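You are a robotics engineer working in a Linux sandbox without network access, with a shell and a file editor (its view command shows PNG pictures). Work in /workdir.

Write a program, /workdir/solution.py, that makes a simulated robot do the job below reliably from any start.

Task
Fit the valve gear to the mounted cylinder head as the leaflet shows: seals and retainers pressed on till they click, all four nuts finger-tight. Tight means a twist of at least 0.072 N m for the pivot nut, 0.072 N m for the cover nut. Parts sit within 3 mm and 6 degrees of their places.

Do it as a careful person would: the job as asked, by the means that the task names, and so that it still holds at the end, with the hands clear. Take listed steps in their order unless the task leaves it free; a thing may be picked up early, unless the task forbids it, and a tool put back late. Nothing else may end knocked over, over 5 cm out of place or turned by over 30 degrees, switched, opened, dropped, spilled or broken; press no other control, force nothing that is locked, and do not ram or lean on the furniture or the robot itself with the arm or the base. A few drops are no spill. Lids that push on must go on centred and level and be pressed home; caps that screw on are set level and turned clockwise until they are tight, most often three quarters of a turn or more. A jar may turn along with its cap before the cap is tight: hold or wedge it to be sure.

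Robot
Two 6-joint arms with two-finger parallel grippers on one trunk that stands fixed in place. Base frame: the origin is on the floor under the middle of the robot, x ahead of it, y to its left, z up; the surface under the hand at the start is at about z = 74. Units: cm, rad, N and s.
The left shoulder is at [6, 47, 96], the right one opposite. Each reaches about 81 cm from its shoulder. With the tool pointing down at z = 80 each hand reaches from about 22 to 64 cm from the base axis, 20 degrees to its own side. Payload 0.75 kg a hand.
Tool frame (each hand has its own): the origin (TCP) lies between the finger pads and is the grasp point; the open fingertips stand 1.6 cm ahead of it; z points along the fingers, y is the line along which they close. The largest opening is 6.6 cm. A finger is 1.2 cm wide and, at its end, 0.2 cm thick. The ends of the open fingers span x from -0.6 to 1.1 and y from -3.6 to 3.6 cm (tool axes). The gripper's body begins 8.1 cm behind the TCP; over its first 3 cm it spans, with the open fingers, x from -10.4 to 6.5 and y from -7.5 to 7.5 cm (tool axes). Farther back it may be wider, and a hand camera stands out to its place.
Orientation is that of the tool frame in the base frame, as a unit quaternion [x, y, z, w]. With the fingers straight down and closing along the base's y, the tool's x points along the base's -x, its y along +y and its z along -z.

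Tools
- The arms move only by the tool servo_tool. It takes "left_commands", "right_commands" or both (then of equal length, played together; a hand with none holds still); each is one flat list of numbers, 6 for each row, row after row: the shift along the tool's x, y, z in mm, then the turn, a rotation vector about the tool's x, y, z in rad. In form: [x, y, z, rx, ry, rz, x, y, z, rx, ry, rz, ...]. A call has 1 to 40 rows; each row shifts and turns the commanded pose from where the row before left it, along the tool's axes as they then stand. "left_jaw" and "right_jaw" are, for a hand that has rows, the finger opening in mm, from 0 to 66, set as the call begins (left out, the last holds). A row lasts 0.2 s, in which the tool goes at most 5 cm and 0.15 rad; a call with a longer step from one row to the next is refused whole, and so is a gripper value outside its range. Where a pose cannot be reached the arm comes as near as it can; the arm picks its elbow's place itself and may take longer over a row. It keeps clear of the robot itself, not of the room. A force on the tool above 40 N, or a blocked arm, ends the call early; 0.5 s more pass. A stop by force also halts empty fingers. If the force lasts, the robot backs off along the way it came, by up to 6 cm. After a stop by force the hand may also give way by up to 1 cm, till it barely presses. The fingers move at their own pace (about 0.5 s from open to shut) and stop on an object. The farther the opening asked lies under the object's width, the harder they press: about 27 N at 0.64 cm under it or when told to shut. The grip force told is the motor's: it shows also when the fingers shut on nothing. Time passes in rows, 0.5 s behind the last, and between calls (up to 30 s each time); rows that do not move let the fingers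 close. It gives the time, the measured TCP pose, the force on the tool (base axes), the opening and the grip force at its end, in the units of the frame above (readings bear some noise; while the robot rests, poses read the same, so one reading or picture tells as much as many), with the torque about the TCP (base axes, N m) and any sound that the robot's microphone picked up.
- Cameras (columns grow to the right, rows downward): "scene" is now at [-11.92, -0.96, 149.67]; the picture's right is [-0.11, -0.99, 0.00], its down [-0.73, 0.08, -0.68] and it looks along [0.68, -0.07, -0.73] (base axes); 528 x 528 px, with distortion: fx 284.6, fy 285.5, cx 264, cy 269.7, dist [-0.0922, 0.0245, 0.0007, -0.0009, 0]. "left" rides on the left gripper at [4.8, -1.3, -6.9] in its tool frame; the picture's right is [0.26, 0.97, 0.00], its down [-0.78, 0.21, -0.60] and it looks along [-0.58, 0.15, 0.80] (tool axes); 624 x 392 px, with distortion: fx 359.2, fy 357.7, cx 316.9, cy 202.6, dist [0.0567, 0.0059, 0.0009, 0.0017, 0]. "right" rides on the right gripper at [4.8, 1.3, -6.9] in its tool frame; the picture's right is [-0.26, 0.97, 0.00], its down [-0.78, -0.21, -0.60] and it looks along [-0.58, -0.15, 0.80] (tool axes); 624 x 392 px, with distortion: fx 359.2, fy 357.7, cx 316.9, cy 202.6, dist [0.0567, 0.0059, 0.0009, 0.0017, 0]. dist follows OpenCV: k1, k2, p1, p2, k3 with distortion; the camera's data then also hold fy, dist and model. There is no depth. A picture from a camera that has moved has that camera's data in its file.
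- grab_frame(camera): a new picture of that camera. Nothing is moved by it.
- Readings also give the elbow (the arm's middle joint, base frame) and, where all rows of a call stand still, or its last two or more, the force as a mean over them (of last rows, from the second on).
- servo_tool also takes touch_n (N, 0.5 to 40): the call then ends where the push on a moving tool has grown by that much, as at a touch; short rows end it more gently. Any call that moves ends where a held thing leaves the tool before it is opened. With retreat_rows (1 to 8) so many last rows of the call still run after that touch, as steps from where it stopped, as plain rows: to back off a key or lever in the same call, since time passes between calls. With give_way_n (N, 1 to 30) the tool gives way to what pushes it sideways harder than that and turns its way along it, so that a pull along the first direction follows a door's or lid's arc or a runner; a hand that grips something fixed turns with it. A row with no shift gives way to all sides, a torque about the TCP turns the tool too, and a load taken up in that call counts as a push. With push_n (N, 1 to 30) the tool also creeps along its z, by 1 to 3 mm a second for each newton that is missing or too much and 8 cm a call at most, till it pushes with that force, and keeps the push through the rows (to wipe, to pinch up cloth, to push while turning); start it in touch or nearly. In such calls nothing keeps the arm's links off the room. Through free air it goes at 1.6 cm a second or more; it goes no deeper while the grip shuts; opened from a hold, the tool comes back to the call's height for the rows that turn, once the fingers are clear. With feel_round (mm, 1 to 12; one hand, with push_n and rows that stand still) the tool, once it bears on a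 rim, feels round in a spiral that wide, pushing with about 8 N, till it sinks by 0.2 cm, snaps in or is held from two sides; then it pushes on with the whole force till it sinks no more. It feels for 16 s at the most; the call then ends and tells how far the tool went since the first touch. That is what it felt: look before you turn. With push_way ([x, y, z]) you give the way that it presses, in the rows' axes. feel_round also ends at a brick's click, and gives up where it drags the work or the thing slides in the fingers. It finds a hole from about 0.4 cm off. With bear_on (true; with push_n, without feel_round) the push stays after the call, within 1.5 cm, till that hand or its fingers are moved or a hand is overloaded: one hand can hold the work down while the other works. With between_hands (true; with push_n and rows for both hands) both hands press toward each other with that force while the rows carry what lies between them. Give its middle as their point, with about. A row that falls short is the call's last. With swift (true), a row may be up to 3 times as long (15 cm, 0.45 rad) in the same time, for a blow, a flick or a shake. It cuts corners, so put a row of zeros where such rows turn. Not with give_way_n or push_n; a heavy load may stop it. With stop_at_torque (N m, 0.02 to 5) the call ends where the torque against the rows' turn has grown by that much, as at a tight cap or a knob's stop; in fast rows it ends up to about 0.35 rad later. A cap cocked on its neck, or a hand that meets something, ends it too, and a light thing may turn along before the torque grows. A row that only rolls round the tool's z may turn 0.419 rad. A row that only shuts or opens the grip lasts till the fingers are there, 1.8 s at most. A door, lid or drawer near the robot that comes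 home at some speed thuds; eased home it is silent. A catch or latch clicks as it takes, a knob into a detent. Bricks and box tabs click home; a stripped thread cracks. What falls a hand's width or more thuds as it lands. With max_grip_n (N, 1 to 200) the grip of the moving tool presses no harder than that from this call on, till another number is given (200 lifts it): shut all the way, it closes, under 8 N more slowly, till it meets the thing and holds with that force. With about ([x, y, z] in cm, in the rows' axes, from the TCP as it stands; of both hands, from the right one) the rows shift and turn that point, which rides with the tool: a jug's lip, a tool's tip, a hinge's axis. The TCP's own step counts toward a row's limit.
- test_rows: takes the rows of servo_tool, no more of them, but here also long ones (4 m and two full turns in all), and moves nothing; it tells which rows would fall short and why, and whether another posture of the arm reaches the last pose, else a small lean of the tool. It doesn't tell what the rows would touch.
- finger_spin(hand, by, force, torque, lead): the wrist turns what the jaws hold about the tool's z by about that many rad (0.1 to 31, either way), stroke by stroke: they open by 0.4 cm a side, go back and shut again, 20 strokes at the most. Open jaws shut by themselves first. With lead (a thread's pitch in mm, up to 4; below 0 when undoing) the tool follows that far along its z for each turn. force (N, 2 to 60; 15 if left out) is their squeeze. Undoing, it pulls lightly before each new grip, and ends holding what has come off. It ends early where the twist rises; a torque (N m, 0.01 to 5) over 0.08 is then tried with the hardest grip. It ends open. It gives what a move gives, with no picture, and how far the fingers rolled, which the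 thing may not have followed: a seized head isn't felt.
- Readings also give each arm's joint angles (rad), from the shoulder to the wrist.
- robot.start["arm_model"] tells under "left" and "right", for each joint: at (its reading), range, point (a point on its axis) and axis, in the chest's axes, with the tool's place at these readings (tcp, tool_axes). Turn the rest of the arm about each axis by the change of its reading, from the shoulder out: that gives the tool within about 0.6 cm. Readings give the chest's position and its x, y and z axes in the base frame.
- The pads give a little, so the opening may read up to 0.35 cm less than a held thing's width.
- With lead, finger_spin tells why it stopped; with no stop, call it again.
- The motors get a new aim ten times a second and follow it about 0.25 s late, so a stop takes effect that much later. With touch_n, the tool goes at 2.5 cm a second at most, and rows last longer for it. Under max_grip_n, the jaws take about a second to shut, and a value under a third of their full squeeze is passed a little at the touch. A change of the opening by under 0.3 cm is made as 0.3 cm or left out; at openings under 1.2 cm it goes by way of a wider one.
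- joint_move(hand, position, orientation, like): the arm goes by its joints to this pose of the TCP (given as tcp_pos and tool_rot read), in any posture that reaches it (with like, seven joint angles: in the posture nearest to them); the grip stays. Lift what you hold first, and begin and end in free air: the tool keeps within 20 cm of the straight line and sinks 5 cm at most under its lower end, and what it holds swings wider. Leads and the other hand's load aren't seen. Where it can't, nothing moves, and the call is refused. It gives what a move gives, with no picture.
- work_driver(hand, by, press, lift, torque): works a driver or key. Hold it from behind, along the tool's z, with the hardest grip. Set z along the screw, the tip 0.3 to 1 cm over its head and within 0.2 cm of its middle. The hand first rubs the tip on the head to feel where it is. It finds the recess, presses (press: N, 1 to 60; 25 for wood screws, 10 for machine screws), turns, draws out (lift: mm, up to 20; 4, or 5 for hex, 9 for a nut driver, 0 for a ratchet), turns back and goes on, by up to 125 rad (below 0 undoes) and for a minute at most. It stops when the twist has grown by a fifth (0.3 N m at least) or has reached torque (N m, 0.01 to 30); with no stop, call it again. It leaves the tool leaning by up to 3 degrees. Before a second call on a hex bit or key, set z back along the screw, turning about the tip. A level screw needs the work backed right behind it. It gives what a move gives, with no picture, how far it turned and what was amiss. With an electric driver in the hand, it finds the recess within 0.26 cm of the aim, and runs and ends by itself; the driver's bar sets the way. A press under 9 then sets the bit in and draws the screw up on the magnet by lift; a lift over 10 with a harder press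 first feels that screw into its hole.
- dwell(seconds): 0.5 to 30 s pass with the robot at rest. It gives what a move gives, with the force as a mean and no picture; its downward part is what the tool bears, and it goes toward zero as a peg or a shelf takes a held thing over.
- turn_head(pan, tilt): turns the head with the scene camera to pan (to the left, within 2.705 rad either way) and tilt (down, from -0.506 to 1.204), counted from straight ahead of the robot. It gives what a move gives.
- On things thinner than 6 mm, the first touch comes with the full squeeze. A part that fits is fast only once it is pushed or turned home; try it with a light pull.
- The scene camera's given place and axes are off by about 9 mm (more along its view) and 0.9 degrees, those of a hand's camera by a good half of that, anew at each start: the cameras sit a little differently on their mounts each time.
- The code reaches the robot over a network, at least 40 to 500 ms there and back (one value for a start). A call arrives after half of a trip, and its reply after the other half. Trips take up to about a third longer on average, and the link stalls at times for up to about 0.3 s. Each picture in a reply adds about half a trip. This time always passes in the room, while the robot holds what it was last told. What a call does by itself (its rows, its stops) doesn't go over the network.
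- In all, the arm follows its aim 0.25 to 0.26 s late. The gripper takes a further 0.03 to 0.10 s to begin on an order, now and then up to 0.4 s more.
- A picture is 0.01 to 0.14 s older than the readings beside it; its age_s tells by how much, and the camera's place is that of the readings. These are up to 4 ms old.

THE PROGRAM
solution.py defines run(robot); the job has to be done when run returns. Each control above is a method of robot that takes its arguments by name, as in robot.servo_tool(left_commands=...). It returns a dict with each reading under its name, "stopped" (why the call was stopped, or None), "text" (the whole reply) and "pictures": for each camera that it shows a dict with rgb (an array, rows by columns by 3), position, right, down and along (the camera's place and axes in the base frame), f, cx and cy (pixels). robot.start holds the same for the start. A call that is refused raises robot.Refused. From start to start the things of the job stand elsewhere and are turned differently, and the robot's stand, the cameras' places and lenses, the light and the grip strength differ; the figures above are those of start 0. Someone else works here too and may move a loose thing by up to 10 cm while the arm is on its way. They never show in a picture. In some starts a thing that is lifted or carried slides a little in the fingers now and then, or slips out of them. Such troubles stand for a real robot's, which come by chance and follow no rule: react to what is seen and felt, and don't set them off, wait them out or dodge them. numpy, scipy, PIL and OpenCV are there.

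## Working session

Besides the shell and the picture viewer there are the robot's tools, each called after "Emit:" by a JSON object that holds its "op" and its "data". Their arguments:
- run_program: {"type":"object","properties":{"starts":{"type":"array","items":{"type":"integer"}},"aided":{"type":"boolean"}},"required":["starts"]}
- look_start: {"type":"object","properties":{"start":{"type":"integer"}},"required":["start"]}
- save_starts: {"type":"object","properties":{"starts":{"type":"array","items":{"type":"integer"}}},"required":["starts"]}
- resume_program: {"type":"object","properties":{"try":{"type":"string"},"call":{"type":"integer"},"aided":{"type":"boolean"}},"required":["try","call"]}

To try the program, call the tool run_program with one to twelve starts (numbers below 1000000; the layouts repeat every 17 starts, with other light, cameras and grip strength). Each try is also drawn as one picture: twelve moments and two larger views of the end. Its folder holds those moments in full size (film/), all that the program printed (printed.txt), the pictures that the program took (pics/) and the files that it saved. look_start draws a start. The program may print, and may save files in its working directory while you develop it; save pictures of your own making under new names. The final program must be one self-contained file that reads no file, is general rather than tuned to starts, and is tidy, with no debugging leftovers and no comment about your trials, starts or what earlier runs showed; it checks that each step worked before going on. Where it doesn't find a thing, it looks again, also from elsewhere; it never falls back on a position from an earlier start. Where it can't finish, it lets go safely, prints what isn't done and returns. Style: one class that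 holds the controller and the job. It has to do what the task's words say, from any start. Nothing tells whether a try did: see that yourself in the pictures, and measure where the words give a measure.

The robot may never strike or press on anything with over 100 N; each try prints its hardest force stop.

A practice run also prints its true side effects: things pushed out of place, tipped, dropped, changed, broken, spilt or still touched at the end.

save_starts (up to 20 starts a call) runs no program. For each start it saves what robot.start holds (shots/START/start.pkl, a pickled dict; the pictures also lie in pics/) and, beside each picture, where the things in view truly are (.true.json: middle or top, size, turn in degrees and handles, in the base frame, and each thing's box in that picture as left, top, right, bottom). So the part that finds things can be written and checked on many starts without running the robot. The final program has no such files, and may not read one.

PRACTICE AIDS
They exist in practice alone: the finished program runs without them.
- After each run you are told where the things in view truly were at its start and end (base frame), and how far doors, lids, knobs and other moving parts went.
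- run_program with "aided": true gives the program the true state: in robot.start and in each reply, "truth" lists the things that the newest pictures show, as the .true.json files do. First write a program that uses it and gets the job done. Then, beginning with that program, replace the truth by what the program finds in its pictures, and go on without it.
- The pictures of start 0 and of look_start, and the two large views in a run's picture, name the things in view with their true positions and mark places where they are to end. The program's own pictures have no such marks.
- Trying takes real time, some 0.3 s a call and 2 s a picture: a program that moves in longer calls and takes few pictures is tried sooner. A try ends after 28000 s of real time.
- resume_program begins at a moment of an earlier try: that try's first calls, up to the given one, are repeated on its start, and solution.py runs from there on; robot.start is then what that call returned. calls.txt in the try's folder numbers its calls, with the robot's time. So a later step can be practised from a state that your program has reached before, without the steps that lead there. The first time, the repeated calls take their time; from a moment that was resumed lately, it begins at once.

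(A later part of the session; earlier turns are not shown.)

```bash
cd /workdir; cat src/h_act.py
```

```text
    # ---------------------------------------------------------------- taking and leaving

    def aim_at(self, arm, point, distance, heading, tilt, over):
        """The tool's pose at which its camera has the point at this distance, just past the fingertips."""
        axes = tool_axes(heading, tilt, over)
        way = axes @ arm.mount[:3, :3] @ unit(np.array([0, 0.12, 1]))
        return pose(point - way * distance - axes @ arm.mount[:3, 3], axes=axes)

    def widest(self, tool, width, thing):
        """The widest useful opening that keeps the fingers off the neighbours."""
        spares = (2.4, 1.8, 1.3)
        return width + next((spare for spare in spares if self.clearance(tool, width + spare, thing) > 0.6), 0.9)

    def locate(self, arm, thing, around=0.0):
        """Sights a thing from close by, a rod with its stand, and also what stands so far around it."""
        view, target = self.look(arm), thing.base or thing
        if thing.name in self.dropped and not thing.base and not thing.seat:
            self.confirm_stance(view, thing)
        in_view = sees(view, apply(target.pose, self.clouds[target.name][::7]), self.blockers(view, target)).mean() > 0.25
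        if not self.sight(view, target, 0.65 * usual_score(target.name)) and in_view:
            self.lose(target, False)
            self.tried = None
            raise Trouble(f"the {thing.name} is no longer where it was")
        for other in self.things:
            apart = norm((other.pose - thing.pose)[:2, 3]) - other.form.radius
            if other is not target and not other.base and other.name != "leaflet" and apart < around:
                self.sight(view, other, 0.8 * usual_score(other.name))

    def pick(self, thing, plan):
        """Closes in on a thing by sight, takes it and lifts it."""
        arm, hold = plan.arm, plan.hold
        grip = inv(thing.pose) @ plan.start @ hold.take

        def grasp(rise=0.0):
            return shifted(thing.pose @ grip, (rise + self.dip_of(thing.pose @ grip, hold.span)) * UP)

        self.travel(arm, self.stand_off(arm, grasp(), thing), max(hold.span + 2, 3.5))
        self.locate(arm, thing, 4 + thing.form.radius)
        aside = step_between(self.tool(arm), grasp())
        if norm(aside[3:]) > 12 * DEG or self.reach_cost(arm, thing, thing.pose, grip, hold.span, 0.06) == math.inf:
            raise Trouble(f"the {thing.name} lies otherwise than it seemed from afar")
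        self.slide(arm, grasp(1.3), opening=self.widest(grasp(), hold.span, thing))
        self.locate(arm, thing)
        self.slide(arm, grasp(0.4), speed=0.6)
        self.settle(arm, grasp(), 0.09, 0.09, tries=7)
        self.shut(arm, SQUEEZE.get(thing.name, 200))
        self.note("gripped", thing.name, arm.opening, arm.squeeze)
        if abs(arm.opening - hold.width) > 0.4:
            self.grip(arm, hold.span + 0.9)
            if not thing.seat:
                self.lose(thing, True)
            raise Trouble(f"the fingers missed the {thing.name}")
        self.forget(thing)
        tool, tip = self.tool(arm), pose([0, 0, 1.4])
        slip = np.kron(np.eye(2), tool[:3, :3].T) @ step_between(tool @ tip, thing.pose @ grip @ tip) * [1, 0, 1, 0, 1, 0]
        arm.holds = Record(thing=thing, hold=hold, place=nudged(tip, slip) @ inv(tip) @ inv(hold.place))
        self.slide(arm, shifted(tool, self.rise_of(thing) * UP), speed=0.7, free=False)

    def back_off(self, arm, rise=1.5):
        """Draws the empty hand up and back from where it worked."""
        tool, best = self.tool(arm), (-math.inf, None)
        for up, back in ((rise + 1, 3), (rise + 3, 0), (1, rise + 3), (rise + 1, 1), (0, rise + 2), (1, 1)):
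            goal = shifted(tool, up * UP - back * tool[:3, 2])
            path = self.line(arm, [goal])
            if path is not None:
                room = min(self.clearance(blend(tool, goal, share), arm.opening, limit=0.6) for share in (0.2, 0.4, 0.7, 1))
                best = max(best, (room + 0.01 * (up + back), path), key=lambda row: row[0])
        self.glide(arm, best[1] or [arm.q - [0, 0.06, 0, 0, 0, 0]], 1.2, free=False)

    def let_go(self, arm, spare=0.7):
        held, arm.holds = arm.holds, None
        self.grip(arm, held.hold.width + spare)

    def set_down(self, arm, place):
        """Stands the held thing on the table, a rod in its stand."""
        held = arm.holds
        if held.thing.name == "rod":
            hole = min(self.free_holes(), key=lambda hole: norm((hole.base.pose @ hole.place - place)[:2, 3]))
            return self.put_on(arm, hole, place)

        def goal(rise):
            tool = shifted(place, rise * UP) @ inv(held.place)
            return shifted(tool, self.dip_of(tool, held.hold.width) * UP)

        self.travel(arm, goal(2.0))
        self.look(arm)
        self.slide(arm, goal(0.4), speed=0.6)
        self.slide(arm, goal(-0.1), speed=0.2, free=False)
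        self.let_go(arm, 0.9)
        self.things.append(self.new_thing(held.thing.name, place, 0.5))
        self.back_off(arm)

    def put_aside(self, arm):
        """Leaves the held thing on a free place, as upright as the way it lies in the fingers allows."""
        self.look(arm)
        thing, grip, width = arm.holds.thing, inv(arm.holds.place), arm.holds.hold.width
        rows = [(strain + 0.03 * norm((place - thing.pose)[:2, 3]), place) for turns in self.free_poses(thing)
                for strain, place in self.choices(arm, grip, turns, rise=2.0)[:3]]
        _, place = self.cheapest(sorted(rows, key=lambda row: row[0])[:60],
                                 lambda at: self.reach_cost(arm, thing, at, grip, width, -0.3))
        if place is not None:
            return self.set_down(arm, place)
        _, tool = self.plan_release(arm, thing, grip, width, self.free_places(thing, 8))
        self.travel(arm, None if tool is None else shifted(tool, 2 * UP))
        self.slide(arm, tool, speed=0.4)
        self.let_go(arm, 1.2)
        thing.pose = tool @ inv(grip)
        self.lose(thing, True)
        self.slide(arm, shifted(tool, -2.5 * tool[:3, 2]), speed=0.5, free=False)
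        self.back_off(arm)

    def shove(self, thing, push):
        """Pushes a part a little way over the bench and finds it again."""
        arm, was = push.arm, middle_of(thing)
        if push.rod:
            self.pick(push.rod, push)
        self.travel(arm, shifted(push.place @ push.grip, 3.5 * UP), None if arm.holds else 3.5)
        self.locate(arm, thing, 3)
        grip = pose(0.25 * UP) @ inv(arm.holds.place) if arm.holds else push.grip
        start = shifted(push.place @ grip, (middle_of(thing) - was) * [1, 1, 0])
        self.slide(arm, shifted(start, 1.5 * UP), speed=0.5, opening=None if arm.holds else 0.0, pause=4)
        self.slide(arm, shifted(start, 0.3 * UP), speed=0.3, free=False)
        self.settle(arm, start, 0.12, 0.1, inv(grip)[:3, 3], free=False)
        ran = self.slide(arm, shifted(start, push.shift), speed=0.3, free=False)
        end = shifted(self.tool(arm), -0.6 * unit(push.shift))
        thing.pose = shifted(thing.pose, (end - start)[:3, 3] * [1, 1, 0])
        self.lose(thing, thing.name == "spring" or has_toppled(thing))
        self.slide(arm, end, shifted(end, 3.5 * UP), speed=0.5, free=False)
        if not ran:
            self.shunned[arm.name, "push"] += 1
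            raise Trouble(f"the hand met something while pushing the {thing.name}")
        self.seek(thing.name)

    # ------------------------------------------------------------------------- fitting

    @staticmethod
    def goal(arm, z, aside=(0, 0), yaw=0.0):
        """The tool's pose at which the held part stands over its seat at this height."""
        held = arm.holds
        return held.frame @ shifted(held.seated, [*aside, z - held.seated[2, 3]]) @ pose(yaw=yaw) @ inv(held.place)

    def height(self, arm):
        return (inv(arm.holds.frame) @ self.tool(arm) @ arm.holds.place)[2, 3]

    def take_aim(self, arm):
        view = self.look(arm)
        if not view.shows_load:
            raise Trouble(f"the {arm.holds.thing.name} does not show between the fingers")
        arm.holds.frame = self.pose_in(view, arm.holds.base)

    def leave_on(self, spot, offset):
        """Notes that a seat now has a part, which has this pose in its base's frame."""
        self.forget(spot.part)
        spot.part = self.new_thing(spot.name, spot.base.pose @ offset)
        spot.part.seat, spot.part.base, spot.part.offset = spot if spot.base is self.head else None, spot.base, offset
        self.things.append(spot.part)

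    def pass_gate(self, arm, spot, gate):
        """Eases the held part past a stud's tip, a step or a hole's rim; tells whether it went."""
        tight, depth = gate != spot.entry, 0.55 + 2 * spot.sway
        for attempt in range(8):
            aside = level(attempt * 2.4)[:2] * max(0.06, 0.6 * spot.sway) * math.sqrt(max(attempt - 1, 0))
            self.slide(arm, self.goal(arm, gate + 0.4, aside), speed=0.5, free=not tight)
            self.settle(arm, self.goal(arm, gate + 0.3, aside), 0.06, 0.25, arm.holds.place[:3, 3], tries=3, free=False)
            self.state(arm, "over %.2f" % gate)
            if spot.sway:
                self.wiggle(arm, self.goal(arm, gate - 0.6, aside), spot.sway, 8)
            elif attempt or tight:
                self.wiggle(arm, self.goal(arm, gate - 0.25, aside), 0.09, 4)
            else:
                self.slide(arm, self.goal(arm, gate - 0.15, aside), speed=0.15, free=False)
            self.slide(arm, self.goal(arm, gate - depth, aside), speed=0.15, free=False)
            self.take_aim(arm)
            self.state(arm, "past")
            if self.height(arm) < gate - 0.6 * depth:
                return True
            self.slide(arm, self.goal(arm, gate + 0.6), speed=0.5, free=False)
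            self.take_aim(arm)
        return False

    def bring_over(self, arm, spot, end):
        """Carries the held part to just above what leads it to its seat."""
        held = arm.holds
        held.base, held.frame, held.seated = spot.base, spot.base.pose, inv(spot.base.pose) @ end
        self.travel(arm, self.goal(arm, spot.entry + 1.3))
        self.take_aim(arm)
        self.slide(arm, self.goal(arm, spot.entry + 0.7), speed=0.6)
        self.take_aim(arm)

    def put_on(self, arm, spot, end):
        """Leads the held part down to its seat, or as near to it as the fingers can go, and lets go."""
        held = arm.holds
        self.bring_over(arm, spot, end)
        lowest = self.depth_for(spot.base.pose @ held.seated, inv(held.place), held.hold.width - 0.2, spot)[0]
        if lowest > spot.gates[-1]:
            raise Trouble(f"the {spot.name} has shifted too far in the fingers")
        lowest = min(lowest, spot.gates[-1] - 0.55)
        self.sounds.clear()
        for gate in spot.gates:
            if not self.pass_gate(arm, spot, gate):
                raise Trouble(f"the {spot.name} does not go on")
        while self.height(arm) > lowest + 0.25:
            was = self.height(arm)
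            self.slide(arm, self.goal(arm, max(was - 1.0, lowest)), speed=0.25, free=False)
            self.state(arm, "down")
            if was - self.height(arm) < 0.4 * min(was - lowest, 1.0):
                break
        self.let_go(arm)
        self.leave_on(spot, held.seated)
        self.back_off(arm, 1.5 if spot.name in PRESSED else 3)
        if spot.name in PRESSED:
            self.press(spot)

    def press(self, spot):
        """Presses a part down with both fingertips, harder and harder, till it clicks."""
        arm, axes = self.plan_press(spot)
        self.travel(arm, pressing_pose(spot, self.head.pose, axes, spot.entry + 1.2), 2.6)
        head = self.pose_in(self.look(arm), self.head)
        top = pressing_pose(spot, head, axes, spot.place[2, 3])
        self.slide(arm, pressing_pose(spot, head, axes, spot.entry + 0.5), speed=0.6, opening=PRESSED[spot.name][1], pause=4)
        self.slide(arm, shifted(top, 0.7 * UP), speed=0.3, free=False)
        self.settle(arm, shifted(top, 0.5 * UP), 0.07, 0.3, tries=3, free=False)
        self.slide(arm, top, speed=0.2, free=False)
        for force in (6, 12, 18, 24, 30 + 4 * min(spot.efforts, 2)):
            if self.clicked() or not self.slide(arm, top, push=-force * UP):
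                break
            self.note("    press", force, step_between(top, self.tool(arm))[:3] * 10, arm.force, arm.opening)
        spot.done, spot.efforts = self.clicked(), spot.efforts + 1
        self.slide(arm, shifted(top, 0.5 * UP), speed=0.3, free=False)
        self.slide(arm, pressing_pose(spot, head, axes, spot.entry + 0.3), speed=0.6, free=False)
        self.back_off(arm, 2)

    def clicked(self):
        return "snap" in self.sounds or "click" in self.sounds

    # ---------------------------------------------------------------------------- nuts

    def start_nut(self, arm, spot, end):
        """Sets the held nut on its stud and turns it till the thread holds it against a light pull."""
        held = arm.holds
        self.bring_over(arm, spot, end)
        for attempt in range(8):
            aside = level(attempt * 2.4)[:2] * 0.06 * math.sqrt(max(attempt - 1, 0))
            self.slide(arm, self.goal(arm, spot.entry + 0.4, aside), speed=0.5)
            self.settle(arm, self.goal(arm, spot.entry + 0.3, aside), 0.05, 0.25, held.place[:3, 3], tries=4, free=False)
            self.wiggle(arm, self.goal(arm, spot.leave - 0.2, aside), 0.07 if attempt else 0.03, 3)
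            self.state(arm, "on")
            self.slide(arm, *(self.goal(arm, spot.leave - 0.25, aside, -angle * DEG) for angle in range(10, 61, 10)),
                       speed=2.5, free=False)
            self.state(arm, "turned")
            self.slide(arm, self.goal(arm, spot.leave + 0.6, aside, -60 * DEG), speed=0.15, free=False)
            self.take_aim(arm)
            self.state(arm, "pulled")
            if self.height(arm) < spot.leave + 0.27:
                self.slide(arm, self.goal(arm, spot.leave, aside, -60 * DEG), speed=0.3, free=False)
                self.let_go(arm, 0.9)
                self.leave_on(spot, shifted(held.seated, (spot.leave - spot.place[2, 3]) * UP) @ pose(yaw=-60 * DEG))
                self.back_off(arm, 1.0)
                return
            self.slide(arm, *(self.goal(arm, spot.entry + 0.8, yaw=-angle * DEG) for angle in range(60, -1, -10)), speed=3)
            self.take_aim(arm)
        raise Trouble(f"the {spot.name} does not take the thread")

    def tighten(self, spot):
        """Turns a started nut stroke by stroke, till it stands still and its corners force a firm grip apart."""
        nut, (*_, flats, width, _) = spot.part, grips_of(spot.name)[0]
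        plan = self.plan_strokes(spot, width)
        arm, head, z, trim, misses = plan.arm, self.head.pose, nut.offset[2, 3], 0.0, 0
        self.note("STROKES", arm.name, np.degrees([plan.tilt, plan.first, plan.last]), plan.over)

        def at(heading, rise=0.0):
            return shifted(stroke_pose(spot, head, z, heading, plan.tilt, plan.over), (trim + rise) * UP)

        def swing_to(heading, **options):
            now = plan.first + wrap(yaw_of(self.tool(arm) @ inv(at(plan.first))) + 1) - 1
            headings = np.linspace(now, heading, int(abs(heading - now) / (8 * DEG)) + 2)[1:]
            self.slide(arm, *map(at, headings), speed=4, free=False, **options)
            return arm.opening

        first, doubtful = plan.first - (plan.first - yaw_of(nut.pose) - flats + 5 * DEG) % (60 * DEG) + 5 * DEG, False
        self.travel(arm, at(first, 1.8), width + 1.1)
        head = self.pose_in(self.look(arm), self.head)
        self.slide(arm, at(first, 0.3), speed=0.5)
        for stroke in range(70):
            self.settle(arm, at(first), 0.12, 0.17, turned=3 * DEG, tries=4, free=False)
            stops = [first - angle * DEG for angle in ((2, 15, 30, 45) if doubtful else (25,))]
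            stops = [heading for heading in stops if heading > plan.last] + [plan.last]
            widths = [swing_to(stops[0], opening=0, pause=6, max_grip_n=24 if doubtful else 16), *map(swing_to, stops[1:])]
            self.grip(arm, width + 1.0, 2)
            if doubtful or max(widths) > width + 0.03 or min(widths) < width - 0.3 or stroke % 6 == 0:
                self.note("   stroke", stroke, np.array(widths), z, trim, arm.force)
            if min(widths) < width - 0.3 or max(widths) > width + 0.28:
                trim, misses = trim + (0.1 if min(widths) > width - 0.3 else -0.1), misses + 1
                if abs(trim) > 0.45 or misses > 12:
                    raise Trouble(f"the fingers keep missing the {spot.name}")
            elif doubtful and np.max(widths - np.minimum.accumulate(widths)) > 0.07:
                spot.efforts += 1
                break
            else:
                doubtful = max(widths) > width + 0.03
                z = max(z - PITCH * (first - plan.last) / (2 * math.pi), spot.place[2, 3])
            first = plan.first
            swing_to(first)
        self.leave_on(spot, shifted(nut.offset, (z - nut.offset[2, 3]) * UP))
        self.slide(arm, at(plan.last, 1.2), speed=0.6, free=False)
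        self.back_off(arm, 1)

    # ------------------------------------------------------------------------- checking

    def side_views(self, thing):
        """Rows of (arm, tool pose) from which a thing's height on the head shows, the best first."""
        point, rows = apply(thing.pose, [0, 0, thing.form.corners[:, 2].max() - 0.5]), []
        for arm, swerve, tilt, distance in itertools.product(self.arms, np.arange(-1.2, 1.3, 0.4), (5, 20), (16, 21)):
            heading = bearing(point - arm.links.shoulder) + swerve
            tool = self.aim_at(arm, point, distance + thing.form.radius, heading, tilt * DEG, 0)
            if self.strain(arm, tool) < 3 and self.clearance(tool, 6.6) >= 1.5:
                view = Record(**{**vars(arm.view), "pose": tool @ arm.mount, "held": [(fingers_form(6.6), inv(arm.mount))]})
                edge = outline(view, thing.form, thing.pose, self.blockers(view, thing))
                turning = np.abs(self.joints_for(arm, tool) - arm.q).max()
                rows.append((edge.weights @ np.abs(edge.jacobian[:, 2]) * (0.3 if arm.parked else 1 - 0.1 * turning), arm, tool))
        chosen = []
        for _, arm, tool in sorted(rows, key=lambda row: -row[0]):
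            if all(norm(step_between(tool, other)[3:]) > 0.7 for _, other in chosen):
                chosen.append((arm, tool))
        return chosen

    def inspect(self, spot):
        """Looks at a seat from the side; its part's pose in the head's frame, seated or caught higher up, or None."""
        thing, best = spot.part, None
        seated = pose(spot.place[:3, 3], yaw_of(thing.offset))
        spread = [0.1, 0.1, 0.15, 0.05, 0.05, 0.1 if PERIOD[spot.name] else 0.001]
        for count, (arm, tool) in enumerate(self.side_views(thing)[:3]):
            self.travel(arm, tool, 6.6)
            view = self.look(arm)
            head, others = self.pose_in(view, self.head), self.blockers(view, thing)
            self.read_colours(view)
            fits = [fit(view, thing.form, head @ seated @ pose(rise * UP, yaw), spread, others, reach=4, tries=8)
                    for rise in np.arange(0, spot.entry + 0.3 - spot.place[2, 3], 0.3)
                    for yaw in (np.arange(4) * 15 * DEG if "nut" in spot.name else (0,))]
            for found in fits:
                found.offset = inv(head) @ found.pose
                found.sure = found.score * self.tinted(view, spot.name, found.pose, others)
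                found.sure += 0.05 * self.is_seated(spot, found.offset)
            found = max(fits, key=lambda f: f.sure)
            self.inspected(view, spot, head, fits, found)
            best = found if best is None or found.sure > best.sure else best
            if best.sure > (0.55 if self.is_seated(spot, best.offset) or count or "nut" in spot.name else 0.9):
                break
        return best.offset if best and best.sure > 0.35 else None

    def tinted(self, view, name, place, others):
        """Up to 1, how well the pixels in which a part should show have its tint."""
        if name not in LOOKS or LOOKS[name][0] == "steel":
            return 1.0
        points = apply(place, self.clouds[name][::3])
        u, v = np.round(project(view, points[sees(view, points, [(self.forms[name], place), *others])])).astype(int).T
        return min(0.4 + swell(view.tints[LOOKS[name][0]], 1)[v, u].sum() / (len(u) + 1) / LOOKS[name][1], 1.0)

    @staticmethod
    def is_seated(spot, offset):
        miss = step_between(spot.place, offset)
        turned = abs(wrap(yaw_of(offset), spot.period)) if spot.period else 0
        return bool(norm(miss[:2]) < 0.25 and abs(miss[2]) < 0.3 and lean_of(offset) < 5.5 * DEG and turned < 4.5 * DEG)
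```

```bash
cd /workdir; cat src/i_find.py src/j_job.py
```

```text
    # ------------------------------------------------------------------------- finding

    def spot_in_scene(self, view, name, places, spread, reach):
        """The best fit of a big thing in the scene camera's picture, from these first guesses."""
        form, fits = self.forms[name], []
        for start in sweep(view, form, places, reach, keep=12):
            foot = on_plane(view, project(view, apply(start, form.centre)), TABLE + form.centre[2])
            guess = pose(foot - about_z(yaw_of(start)) @ form.centre, yaw_of(start))
            fits.append(fit(view, form, guess, spread, reach=5))
        return max(fits, key=lambda f: f.score * min(f.length, 100))

    def find_head(self):
        """Finds the cylinder head, and the leaflet behind it, with the scene camera."""
        for pan, tilt, yaws in ((None, None, 20), (0, 0.85, 60), (0.35, 0.9, 180), (-0.35, 0.9, 180)):
            if pan is not None:
                self.call("turn_head", pan=pan, tilt=tilt)
            view = view_of(self.robot.grab_frame(camera="scene")["pictures"]["scene"], upright=False)
            places = [pose([x, y, TABLE], yaw * DEG) for x in (36, 48, 60) for y in range(-36, 37, 12)
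                      for yaw in range(-yaws, yaws + 1, 20)]
            found = self.spot_in_scene(view, "head", places, [1.5, 1.5, 1.0, 0.02, 0.02, 0.2], 26)
            if found.score > 0.6:
                break
        else:
            raise Trouble("the cylinder head is not in sight")
        place = pose([*found.pose[:2, 3], TABLE], yaw_of(found.pose))
        view.pose = place @ inv(found.pose) @ view.pose
        places = [place @ pose([x, y, 0], yaw * DEG) for x in (22, 30) for y in (-12, 0, 12) for yaw in range(-20, 21, 4)]
        board = self.spot_in_scene(view, "leaflet", places, [2.0, 2.0, 0.3, 0.01, 0.01, 0.1], 24)
        self.head = self.new_thing("head", place)
        self.seats = assembly(self.head)
        self.things = [self.head] + [self.new_thing("leaflet", board.pose)] * (board.score > 0.55)
        self.note("head", place[:2, 3], found.score, "leaflet", board.pose[:2, 3], board.score)

    def learn_arm(self, arm):
        """Looks at the head from several sides, to find the camera's mount and what the arm's readings miss."""
        middle, views = apply(self.head.pose, 9 * UP), []
        radial = bearing(middle - arm.links.shoulder)
        for distance, swerve, tilt, over, opening in ((34, 0, 10, 0, 6.6), (26, -0.5, 38, 1, 4.5), (22, 0.6, 35, 1, 6.6),
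                                                      (24, 0.5, 15, 0, 6.6), (24, -0.4, 20, 0, 3.5), (28, 0.9, 30, 1, 5.5),
                                                      (28, 0.2, 25, 0, 2.5)):
            goals = [self.aim_at(arm, middle, distance + more * (1 - over) / 2, radial + swerve * arm.side,
                                 (tilt + more) * DEG, over) for more in range(0, 40, 4)]
            goal = next((goal for goal in goals if self.strain(arm, goal) < 3), None)
            if goal is not None:
                self.travel(arm, goal, opening)
                views.append(self.look(arm))
            if len(views) >= 4 and self.find_mount(arm, views):
                break
        else:
            raise Trouble(f"the {arm.name} camera does not show the fingers")
        for least in (0.6, 0.5):
            views = [view for view in views if not self.sight(view, self.head, least)]
        if not any(s.arm is arm for s in self.sightings):
            raise Trouble(f"the {arm.name} camera does not show the head")

    def coverage(self, view):
        """How well a view shows each spot of the table."""
        spots = self.table.reshape(-1, 3)
        tall = [(thing.form, thing.pose) for thing in self.things if thing.name in ("head", "cover", "stand", "leaflet")]
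        clear = cv2.erode(sees(view, spots, margin=0.1).reshape(self.table.shape[:2]).astype(np.uint8), np.ones((3, 3)))
        seen = clear.ravel() > 0
        seen[seen] = sees(Record(**{**vars(view), "held": []}), spots[seen], tall)
        return seen * np.clip((42 - np.linalg.norm(spots - view.pose[:3, 3], axis=1)) / 12, 0, 1)

    def list_lookouts(self):
        """Lays a grid over the table and lists the poses from which the hands can overlook it."""
        self.table = apply(self.head.pose, [[(x, y, 0.5) for y in range(-40, 41, 2)] for x in range(-26, 19, 2)])
        self.lookouts = []
        for arm in self.arms:
            view = Record(**{**vars(arm.view), "held": [(fingers_form(6.6), inv(arm.mount))]})
            for point, swerve, (tilt, over) in itertools.product(self.table[2::4, 2::4].reshape(-1, 3), (-0.8, 0, 0.8),
                                                                 ((35, 1), (50, 1), (0, 0))):
                tool = self.aim_at(arm, point, 29, bearing(point - arm.links.shoulder) + swerve, tilt * DEG, over)
                if self.strain(arm, tool) < 2 and tool[0, 3] > 20 and self.clearance(tool, 6.6, limit=3.0) >= 3.0:
                    view.pose = tool @ arm.mount
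                    self.lookouts.append(Record(arm=arm, tool=tool, shows=self.coverage(view), used=0))

    def explore(self, interest, enough, looks):
        """Looks, so many times at most, where there is most of interest left to see, till that is enough."""
        for _ in range(looks):
            if enough(interest):
                break
            self.lookouts.sort(key=lambda out: -out.shows @ interest * 0.4 ** out.used * (1 - 0.35 * out.arm.parked))
            lookout = next(out for out in self.lookouts if self.room(out.arm, out.tool, 6.6) >= 1.5)
            lookout.used += 1
            self.travel(lookout.arm, lookout.tool, None if lookout.arm.holds else 6.6)
            view = self.look(lookout.arm)
            self.scan(view)
            interest = interest * (1 - 0.85 * self.coverage(view))
            self.note("explored", lookout.arm.name, interest.sum(), dict(self.wanted()))

    def read_colours(self, view):
        """Adds to a view its tints, and the pixels in which the bench, or what lies on it, can be seen."""
        view.open = view.valid & ~np.any([mask_of(view, form, view.pose @ place, 0.08) for form, place in view.held], 0)
        for thing in self.things:
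            if thing.name in ("head", "leaflet", "stand") or thing.base:
                view.open &= ~mask_of(view, thing.form, thing.pose, 0.3)
        spots = np.round(project(view, self.table[3:-2].reshape(-1, 3))).astype(int)
        spots = spots[np.all((spots >= 0) & (spots < view.size), 1)]
        spots = spots[view.open[spots[:, 1], spots[:, 0]]]
        samples = view.smooth[spots[:, 1], spots[:, 0]]
        for room in (2.5, 1.0):
            green, blue, _ = hues_of(samples, view.arm.bench)
            wooden = (np.abs(green) < 0.06 * room) & (np.abs(blue) < 0.15 * room)
            if wooden.sum() >= 15:
                view.arm.bench = np.median(samples[wooden], 0)
        view.tints = tints_of(view, view.arm.bench)

    def proposals(self, view, name, free):
        """The places on the bench round which there is enough of a thing's tint."""
        form, (tint, share, _) = self.forms[name], LOOKS[name]
        gap = 0.08 + form.radius / 14
        grid = apply(self.head.pose, np.stack(np.meshgrid(np.arange(-27, 19, gap), np.arange(-44, 44, gap), form.centre[2]), -1)[:, :, 0])
        pixels = project(view, grid).astype(np.float32)
        density = cv2.remap((view.tints[tint] & free).astype(np.float32), pixels[..., 0], pixels[..., 1], cv2.INTER_LINEAR)
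        density = cv2.GaussianBlur(density, (0, 0), 0.6 * form.radius / gap)
        least = share * (0.06 if name in ("gasket", "sticks", "rod") else 0.2)
        peaks = np.argwhere((density == cv2.dilate(density, np.ones((11, 11)))) & (density > least))
        peaks = peaks[np.argsort(-density[peaks[:, 0], peaks[:, 1]])[:8]]
        return [grid[row, column] * [1, 1, 0] + TABLE * UP for row, column in peaks]

    def judge(self, view, name, found, free):
        """Adds to a fit how sure it is: enough of the thing shows, it has its tints, and the bench lies round it."""
        form, (tint, share, usual) = self.forms[name], LOOKS[name]
        whole, corners = mask_of(view, form, found.pose, -0.04), project(view, apply(found.pose, form.corners))
        inner, ring = whole & free, swell(whole, 6) & ~swell(whole, 3) & free
        shown = np.all((corners > 0) & (corners < view.size), 1).mean() * inner.sum() / (whole.sum() + 1)
        tinted = view.tints[tint][inner].sum() / (inner.sum() + 1) / share
        alone = view.tints["bench"][ring].sum() / (ring.sum() + 1)
        found.name, found.mask, found.shown, found.tinted, found.alone = name, inner, shown, tinted, alone
        found.sure = found.score / usual * min(tinted, 1) * min(alone / 0.65, 1) * min(shown / 0.5, 0.6 + 0.4 * shown)
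        for index, tint in MARKS.get(name, ()) * (lean_of(found.pose) < 1):
            mark = mask_of(view, shape(form.solids[index:index + 1]), found.pose, -0.04) & free
            found.sure *= min(0.75 + 0.8 * view.tints[tint][mark].sum() / (mark.sum() + 10), 1)
        return found

    def detect(self, view, name, stance, point, free, others):
        """The best fit of a thing that lies in this stance near a point of the bench, with how sure it is."""
        form, height = self.forms[name], apply(stance, self.forms[name].centre)[2]
        period = PERIOD[name] if abs(stance[2, 2]) > 0.99 else 2 * math.pi
        places = [pose(point, yaw) @ stance for yaw in np.arange(0, period or 0.1, min(15 * DEG, 1.0 / form.radius))]
        reach = (0.4 + 0.5 * form.radius) * view.f / norm(point - view.pose[:3, 3])
        spread = np.maximum(self.new_thing(name, stance, 1.0).spread, [0, 0, 0.25, 0.015, 0.015, 0])
        best = Record(name=name, sure=0.0)
        for start in sweep(view, form, places, reach, others, keep=2 + len(places) // 6):
            middle = on_plane(view, project(view, apply(start, form.centre)), TABLE + height)
            guess = pose(middle - height * UP, yaw_of(start @ inv(stance))) @ stance
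            found = fit(view, form, guess, spread, others, reach=5, tries=12)
            found.rest = pose([*apply(found.pose, form.centre)[:2], TABLE], yaw_of(found.pose @ inv(stance))) @ stance
            best = max(best, self.judge(view, name, found, free), key=lambda f: f.sure)
        return best

    def detect_all(self, view, names):
        """The things of these kinds that a view shows on the bench."""
        self.read_colours(view)
        hull = cv2.convexHull(np.argwhere(~swell(~(view.tints["bench"] & view.open), 4))[:, ::-1].astype(np.int32))
        if hull is None:
            return []
        free = view.open & (cv2.fillConvexPoly(np.zeros(view.open.shape, np.uint8), hull, 1) > 0)
        others, finds = [(self.head.form, self.head.pose)], []
        for group in (BIG, SMALL):
            rivals = [self.detect(view, name, stance, point, free, others) for name in group if name in names
                      for stance in stances_of(name, self.forms[name], name in self.dropped)
                      for point in self.proposals(view, name, free)]
            for found in sorted(rivals, key=lambda f: -f.sure - 0.1 * (f.name in ("plate", "rocker"))):
                if found.sure > 0.55 and (found.mask & free).sum() > 0.6 * found.mask.sum():
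                    free = free & ~swell(found.mask, 2)
                    others.append((self.forms[found.name], found.pose))
                    finds.append(found)
        return finds

    def confirm_stance(self, view, thing):
        """Makes sure from close by that a part that may have toppled lies the way it was thought to."""
        self.read_colours(view)
        point, others = middle_of(thing) * [1, 1, 0] + TABLE * UP, self.blockers(view, thing)
        finds = [self.detect(view, thing.name, stance, point, view.open, others) for stance in stances_of(thing.name, thing.form, True)]
        self.note("   stances", thing.name, np.array([f.sure for f in finds]), lean_of(thing.pose) / DEG)
        finds = [found for found in finds if found.sure > 0.55]
        for found in finds:
            found.same = norm(found.rest[2, :3] - thing.pose[2, :3]) < 0.2
        best = max(finds, key=lambda found: found.sure + 0.04 * found.same, default=None)
        if best and not best.same:
            self.forget(thing)
            self.things.append(self.new_thing(thing.name, best.rest, 0.5, max(best.sure, thing.sure)))
            raise Trouble(f"the {thing.name} lies another way up than it seemed from afar")

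    def strays(self):
        """The things that lie on the bench by themselves."""
        return [thing for thing in self.things if thing.name in LOOKS and not thing.seat and not thing.base]

    def loose(self, name):
        return [thing for thing in self.things if thing.name == name and not thing.seat and thing.sure > SURE]

    def needed(self):
        return collections.Counter(spot.name for spot in self.seats if not spot.part)

    def wanted(self):
        """How many parts of each kind are still to be found."""
        held = collections.Counter(arm.holds.thing.name for arm in self.arms if arm.holds)
        return self.needed() - held - collections.Counter({name: len(self.loose(name)) for name in self.needed()})

    def clash(self, first, second):
        """Whether two things cannot both be where they are believed to be."""
        apart = norm((middle_of(first) - middle_of(second))[:2])
        if first.name == second.name and (first.name in BIG or apart < 1.1):
            return True
        return ({first.name, second.name} != {"gasket", "sticks"}
                and gap_to(first.form, apply(inv(first.pose) @ second.pose, self.clouds[second.name])) < -0.05)

    def scan(self, view):
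        """Brings the list of things on the bench up to date with a view."""
        self.sight(view, self.head, 0.55)
        names, rods = [*self.needed(), "sticks"], self.wanted()["rod"]
        if rods and not any(thing.name == "stand" for thing in self.things):
            names, self.forms["rack"] = names + ["rack"], stand_form((2, -2)[:rods])
        finds = [self.new_thing(found.name, found.rest, 0.7, found.sure) for found in self.detect_all(view, names)]
        self.note("   finds", [(t.name, round(t.sure, 2), round(lean_of(t.pose) / DEG)) for t in finds])
        for thing in self.strays():
            points = apply(thing.pose, thing.form.corners)
            plain = sees(view, points, self.blockers(view, thing), 0.3).all() and norm(points[0] - view.pose[:3, 3]) < 38
            if plain and not any(new.name == thing.name and norm(middle_of(new) - middle_of(thing)) < 1.2 for new in finds):
                thing.sure *= 0.7
                if thing.sure < 0.5:
                    self.forget(thing)
        for new in finds:
            rivals = [thing for thing in self.strays() if self.clash(new, thing)]
            if all(new.sure > rival.sure for rival in rivals):
                for rival in rivals:
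                    self.forget(rival)
                self.things.append(self.new_thing("stand", new.pose, 0.7) if new.name == "rack" and new.sure > SURE else new)
        self.find_rods(view)

    def find_rods(self, view):
        """Notes the rods that a view shows in the stand."""
        for hole in self.free_holes():
            place = hole.base.pose @ hole.place
            found = fit(view, self.forms["rod"], place, [0.2, 0.2, 0.2, 0.02, 0.02, 0.001], [(self.forms["stand"], hole.base.pose)])
            if self.wanted()["rod"]:
                self.note("   rod in stand", found.score, found.length)
                if found.score > 0.5 and found.length > 12:
                    self.leave_on(hole, hole.place)

    def survey(self):
        spots = self.table[..., 0].size
        self.explore(np.ones(spots), lambda interest: not self.wanted() and interest.sum() < 0.2 * spots, 22)

    def seek(self, name):
        """Looks for what has gone astray, first round where it was lost, then all over the bench."""
        spots = self.table.reshape(-1, 3)
        if self.lost_at is not None:
            interest = np.exp(-np.sum((spots - self.lost_at)[:, :2] ** 2, 1) / 150) + 0.02
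            self.lost_at = None
            self.explore(interest, lambda _: not self.wanted(), 6)
        self.explore(np.ones(len(spots)), lambda _: self.loose(name), 14)
        if not self.loose(name):
            self.dropped.add(name)
            raise Trouble(f"the {name} is nowhere to be seen")

    def get_ready(self):
        for arm in self.arms:
            self.sync(arm, arm.q)
        for arm in self.arms:
            self.park(arm)
        self.find_head()
        for arm in self.arms:
            self.learn_arm(arm)
        self.list_lookouts()

    # -------------------------------------------------------------------------- the work

    def carry(self, thing, spot, plan):
        self.show_plan(plan, thing)
        self.tried = (plan.arm.name, plan.hold.kind)
        self.pick(thing, plan)
        if plan.end is None:
            self.put_aside(plan.arm)
        elif not plan.final:
            self.set_down(plan.arm, plan.end)
        elif "nut" in spot.name:
            self.start_nut(plan.arm, spot, plan.end)
        else:
            self.put_on(plan.arm, spot, plan.end)

    def free_up(self, thing, spot):
        """Pushes a part over the bench till a hand can take it; tells whether there was a way to."""
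        name, pushes = thing.name, 0
        while pushes < 8 and not self.within_reach(thing, spot, thing.pose):
            push = self.plan_shove(thing, spot)
            if push is None:
                break
            self.note("SHOVE", name, thing.pose[:2, 3], push.shift, push.arm.name, "rod" if push.load else "fingers", 180 - lean_of(push.grip) / DEG, push.grip[2, 0] > 0)
            self.shove(thing, push)
            thing, pushes = min(self.loose(name), key=lambda other: norm(middle_of(other) - middle_of(thing))), pushes + 1
        for arm in self.arms:
            if arm.holds:
                self.put_aside(arm)
        return pushes > 0

    def look_ahead(self):
        """While a rod is still free to push with, brings the small parts for the later steps within reach."""
        self.tried = "look ahead"
        for name in ("rocker", "pivot nut", "cover nut") * (self.shunned[self.tried] < 3):
            for thing in self.loose(name):
                if thing in self.things:
                    self.free_up(thing, [spot for spot in self.seats if spot.name == name][-1])

    def fetch(self, spot):
        """Takes a part from the bench a step on toward its seat."""
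        self.seek(spot.name)
        if spot.name == "rod":
            self.look_ahead()
        things = sorted(self.loose(spot.name), key=lambda thing: -thing.sure)[:self.needed()[spot.name]]
        for thing in sorted(things, key=lambda thing: -thing.pose[1, 3] * spot.place[1, 3]):
            plan = self.plan_carry(thing, spot)
            if plan:
                return self.carry(thing, spot, plan)
        if not any(self.free_up(thing, spot) for thing in things):
            raise Trouble(f"no hand can take the {spot.name}")

    def check(self, spot):
        """Inspects the part on a seat, and does what is still needed to get it home."""
        offset = self.inspect(spot)
        if offset is None:
            self.lose(spot.part, True)
            raise Trouble(f"the {spot.name} is not on its seat")
        self.leave_on(spot, offset)
        if self.is_seated(spot, offset) and spot.efforts >= ("nut" in spot.name) + 2 * (spot.name in PRESSED):
            spot.done = True
        elif "nut" in spot.name:
            self.tighten(spot)
        elif spot.name in PRESSED:
            self.press(spot)
        else:
            spot.part.base, spot.part.spread = None, np.array([0.3, 0.3, 0.3, 0.06, 0.06, spot.part.spread[5]])
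            plan = self.plan_carry(spot.part, spot)
            if plan is None:
                raise Trouble(f"the {spot.name} is caught where no hand can take it")
            self.carry(spot.part, spot, plan)

    def recover(self, spot):
        """After a setback, frees the hands: what is still held goes back on the bench."""
        for arm in (arm for arm in self.arms if not arm.parked):
            held = arm.holds
            self.call("dwell", seconds=1.0)
            if held:
                offset = inv(self.head.pose) @ self.tool(arm) @ held.place
                over_seat = norm((offset - spot.place)[:2, 3]) < 1.2
                if arm.opening > 0.4 * held.hold.width:
                    rise = (spot.entry + 1.3 if over_seat else 3.4) - offset[2, 3]
                    self.slide(arm, shifted(self.tool(arm), max(rise, 0.1) * UP), speed=0.5, free=False)
                    self.put_aside(arm)
                    continue
                arm.holds, held.thing.pose = None, self.head.pose @ offset
                self.lose(held.thing, True)
                if over_seat:
                    self.leave_on(spot, pose(spot.place[:3, 3], yaw_of(offset)))
            elif arm.squeeze > 3 and arm.opening > 0.2:
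                self.grip(arm, arm.opening + 0.9)
            if self.clearance(self.tool(arm), arm.opening) < 1.5 or self.tool(arm)[2, 3] < TABLE + 5:
                self.back_off(arm)

    def install(self, spot):
        """Gets a part home on its seat, meeting whatever goes wrong on the way."""
        self.shunned.clear()
        upset = False
        for _ in range(24):
            try:
                self.tried = None
                (self.recover if upset else self.check if spot.part else self.fetch)(spot)
                upset = False
            except Trouble as trouble:
                print(f"{trouble}; trying again")
                self.note("TROUBLE", trouble)
                self.shunned[self.tried] += 1
                upset = True
            if spot.done and not upset:
                return
        raise Trouble(f"the {spot.name} could not be fitted")

    def work(self):
        self.get_ready()
        self.survey()
        for spot in self.seats:
            self.install(spot)
        for arm in self.arms:
            self.park(arm)
```

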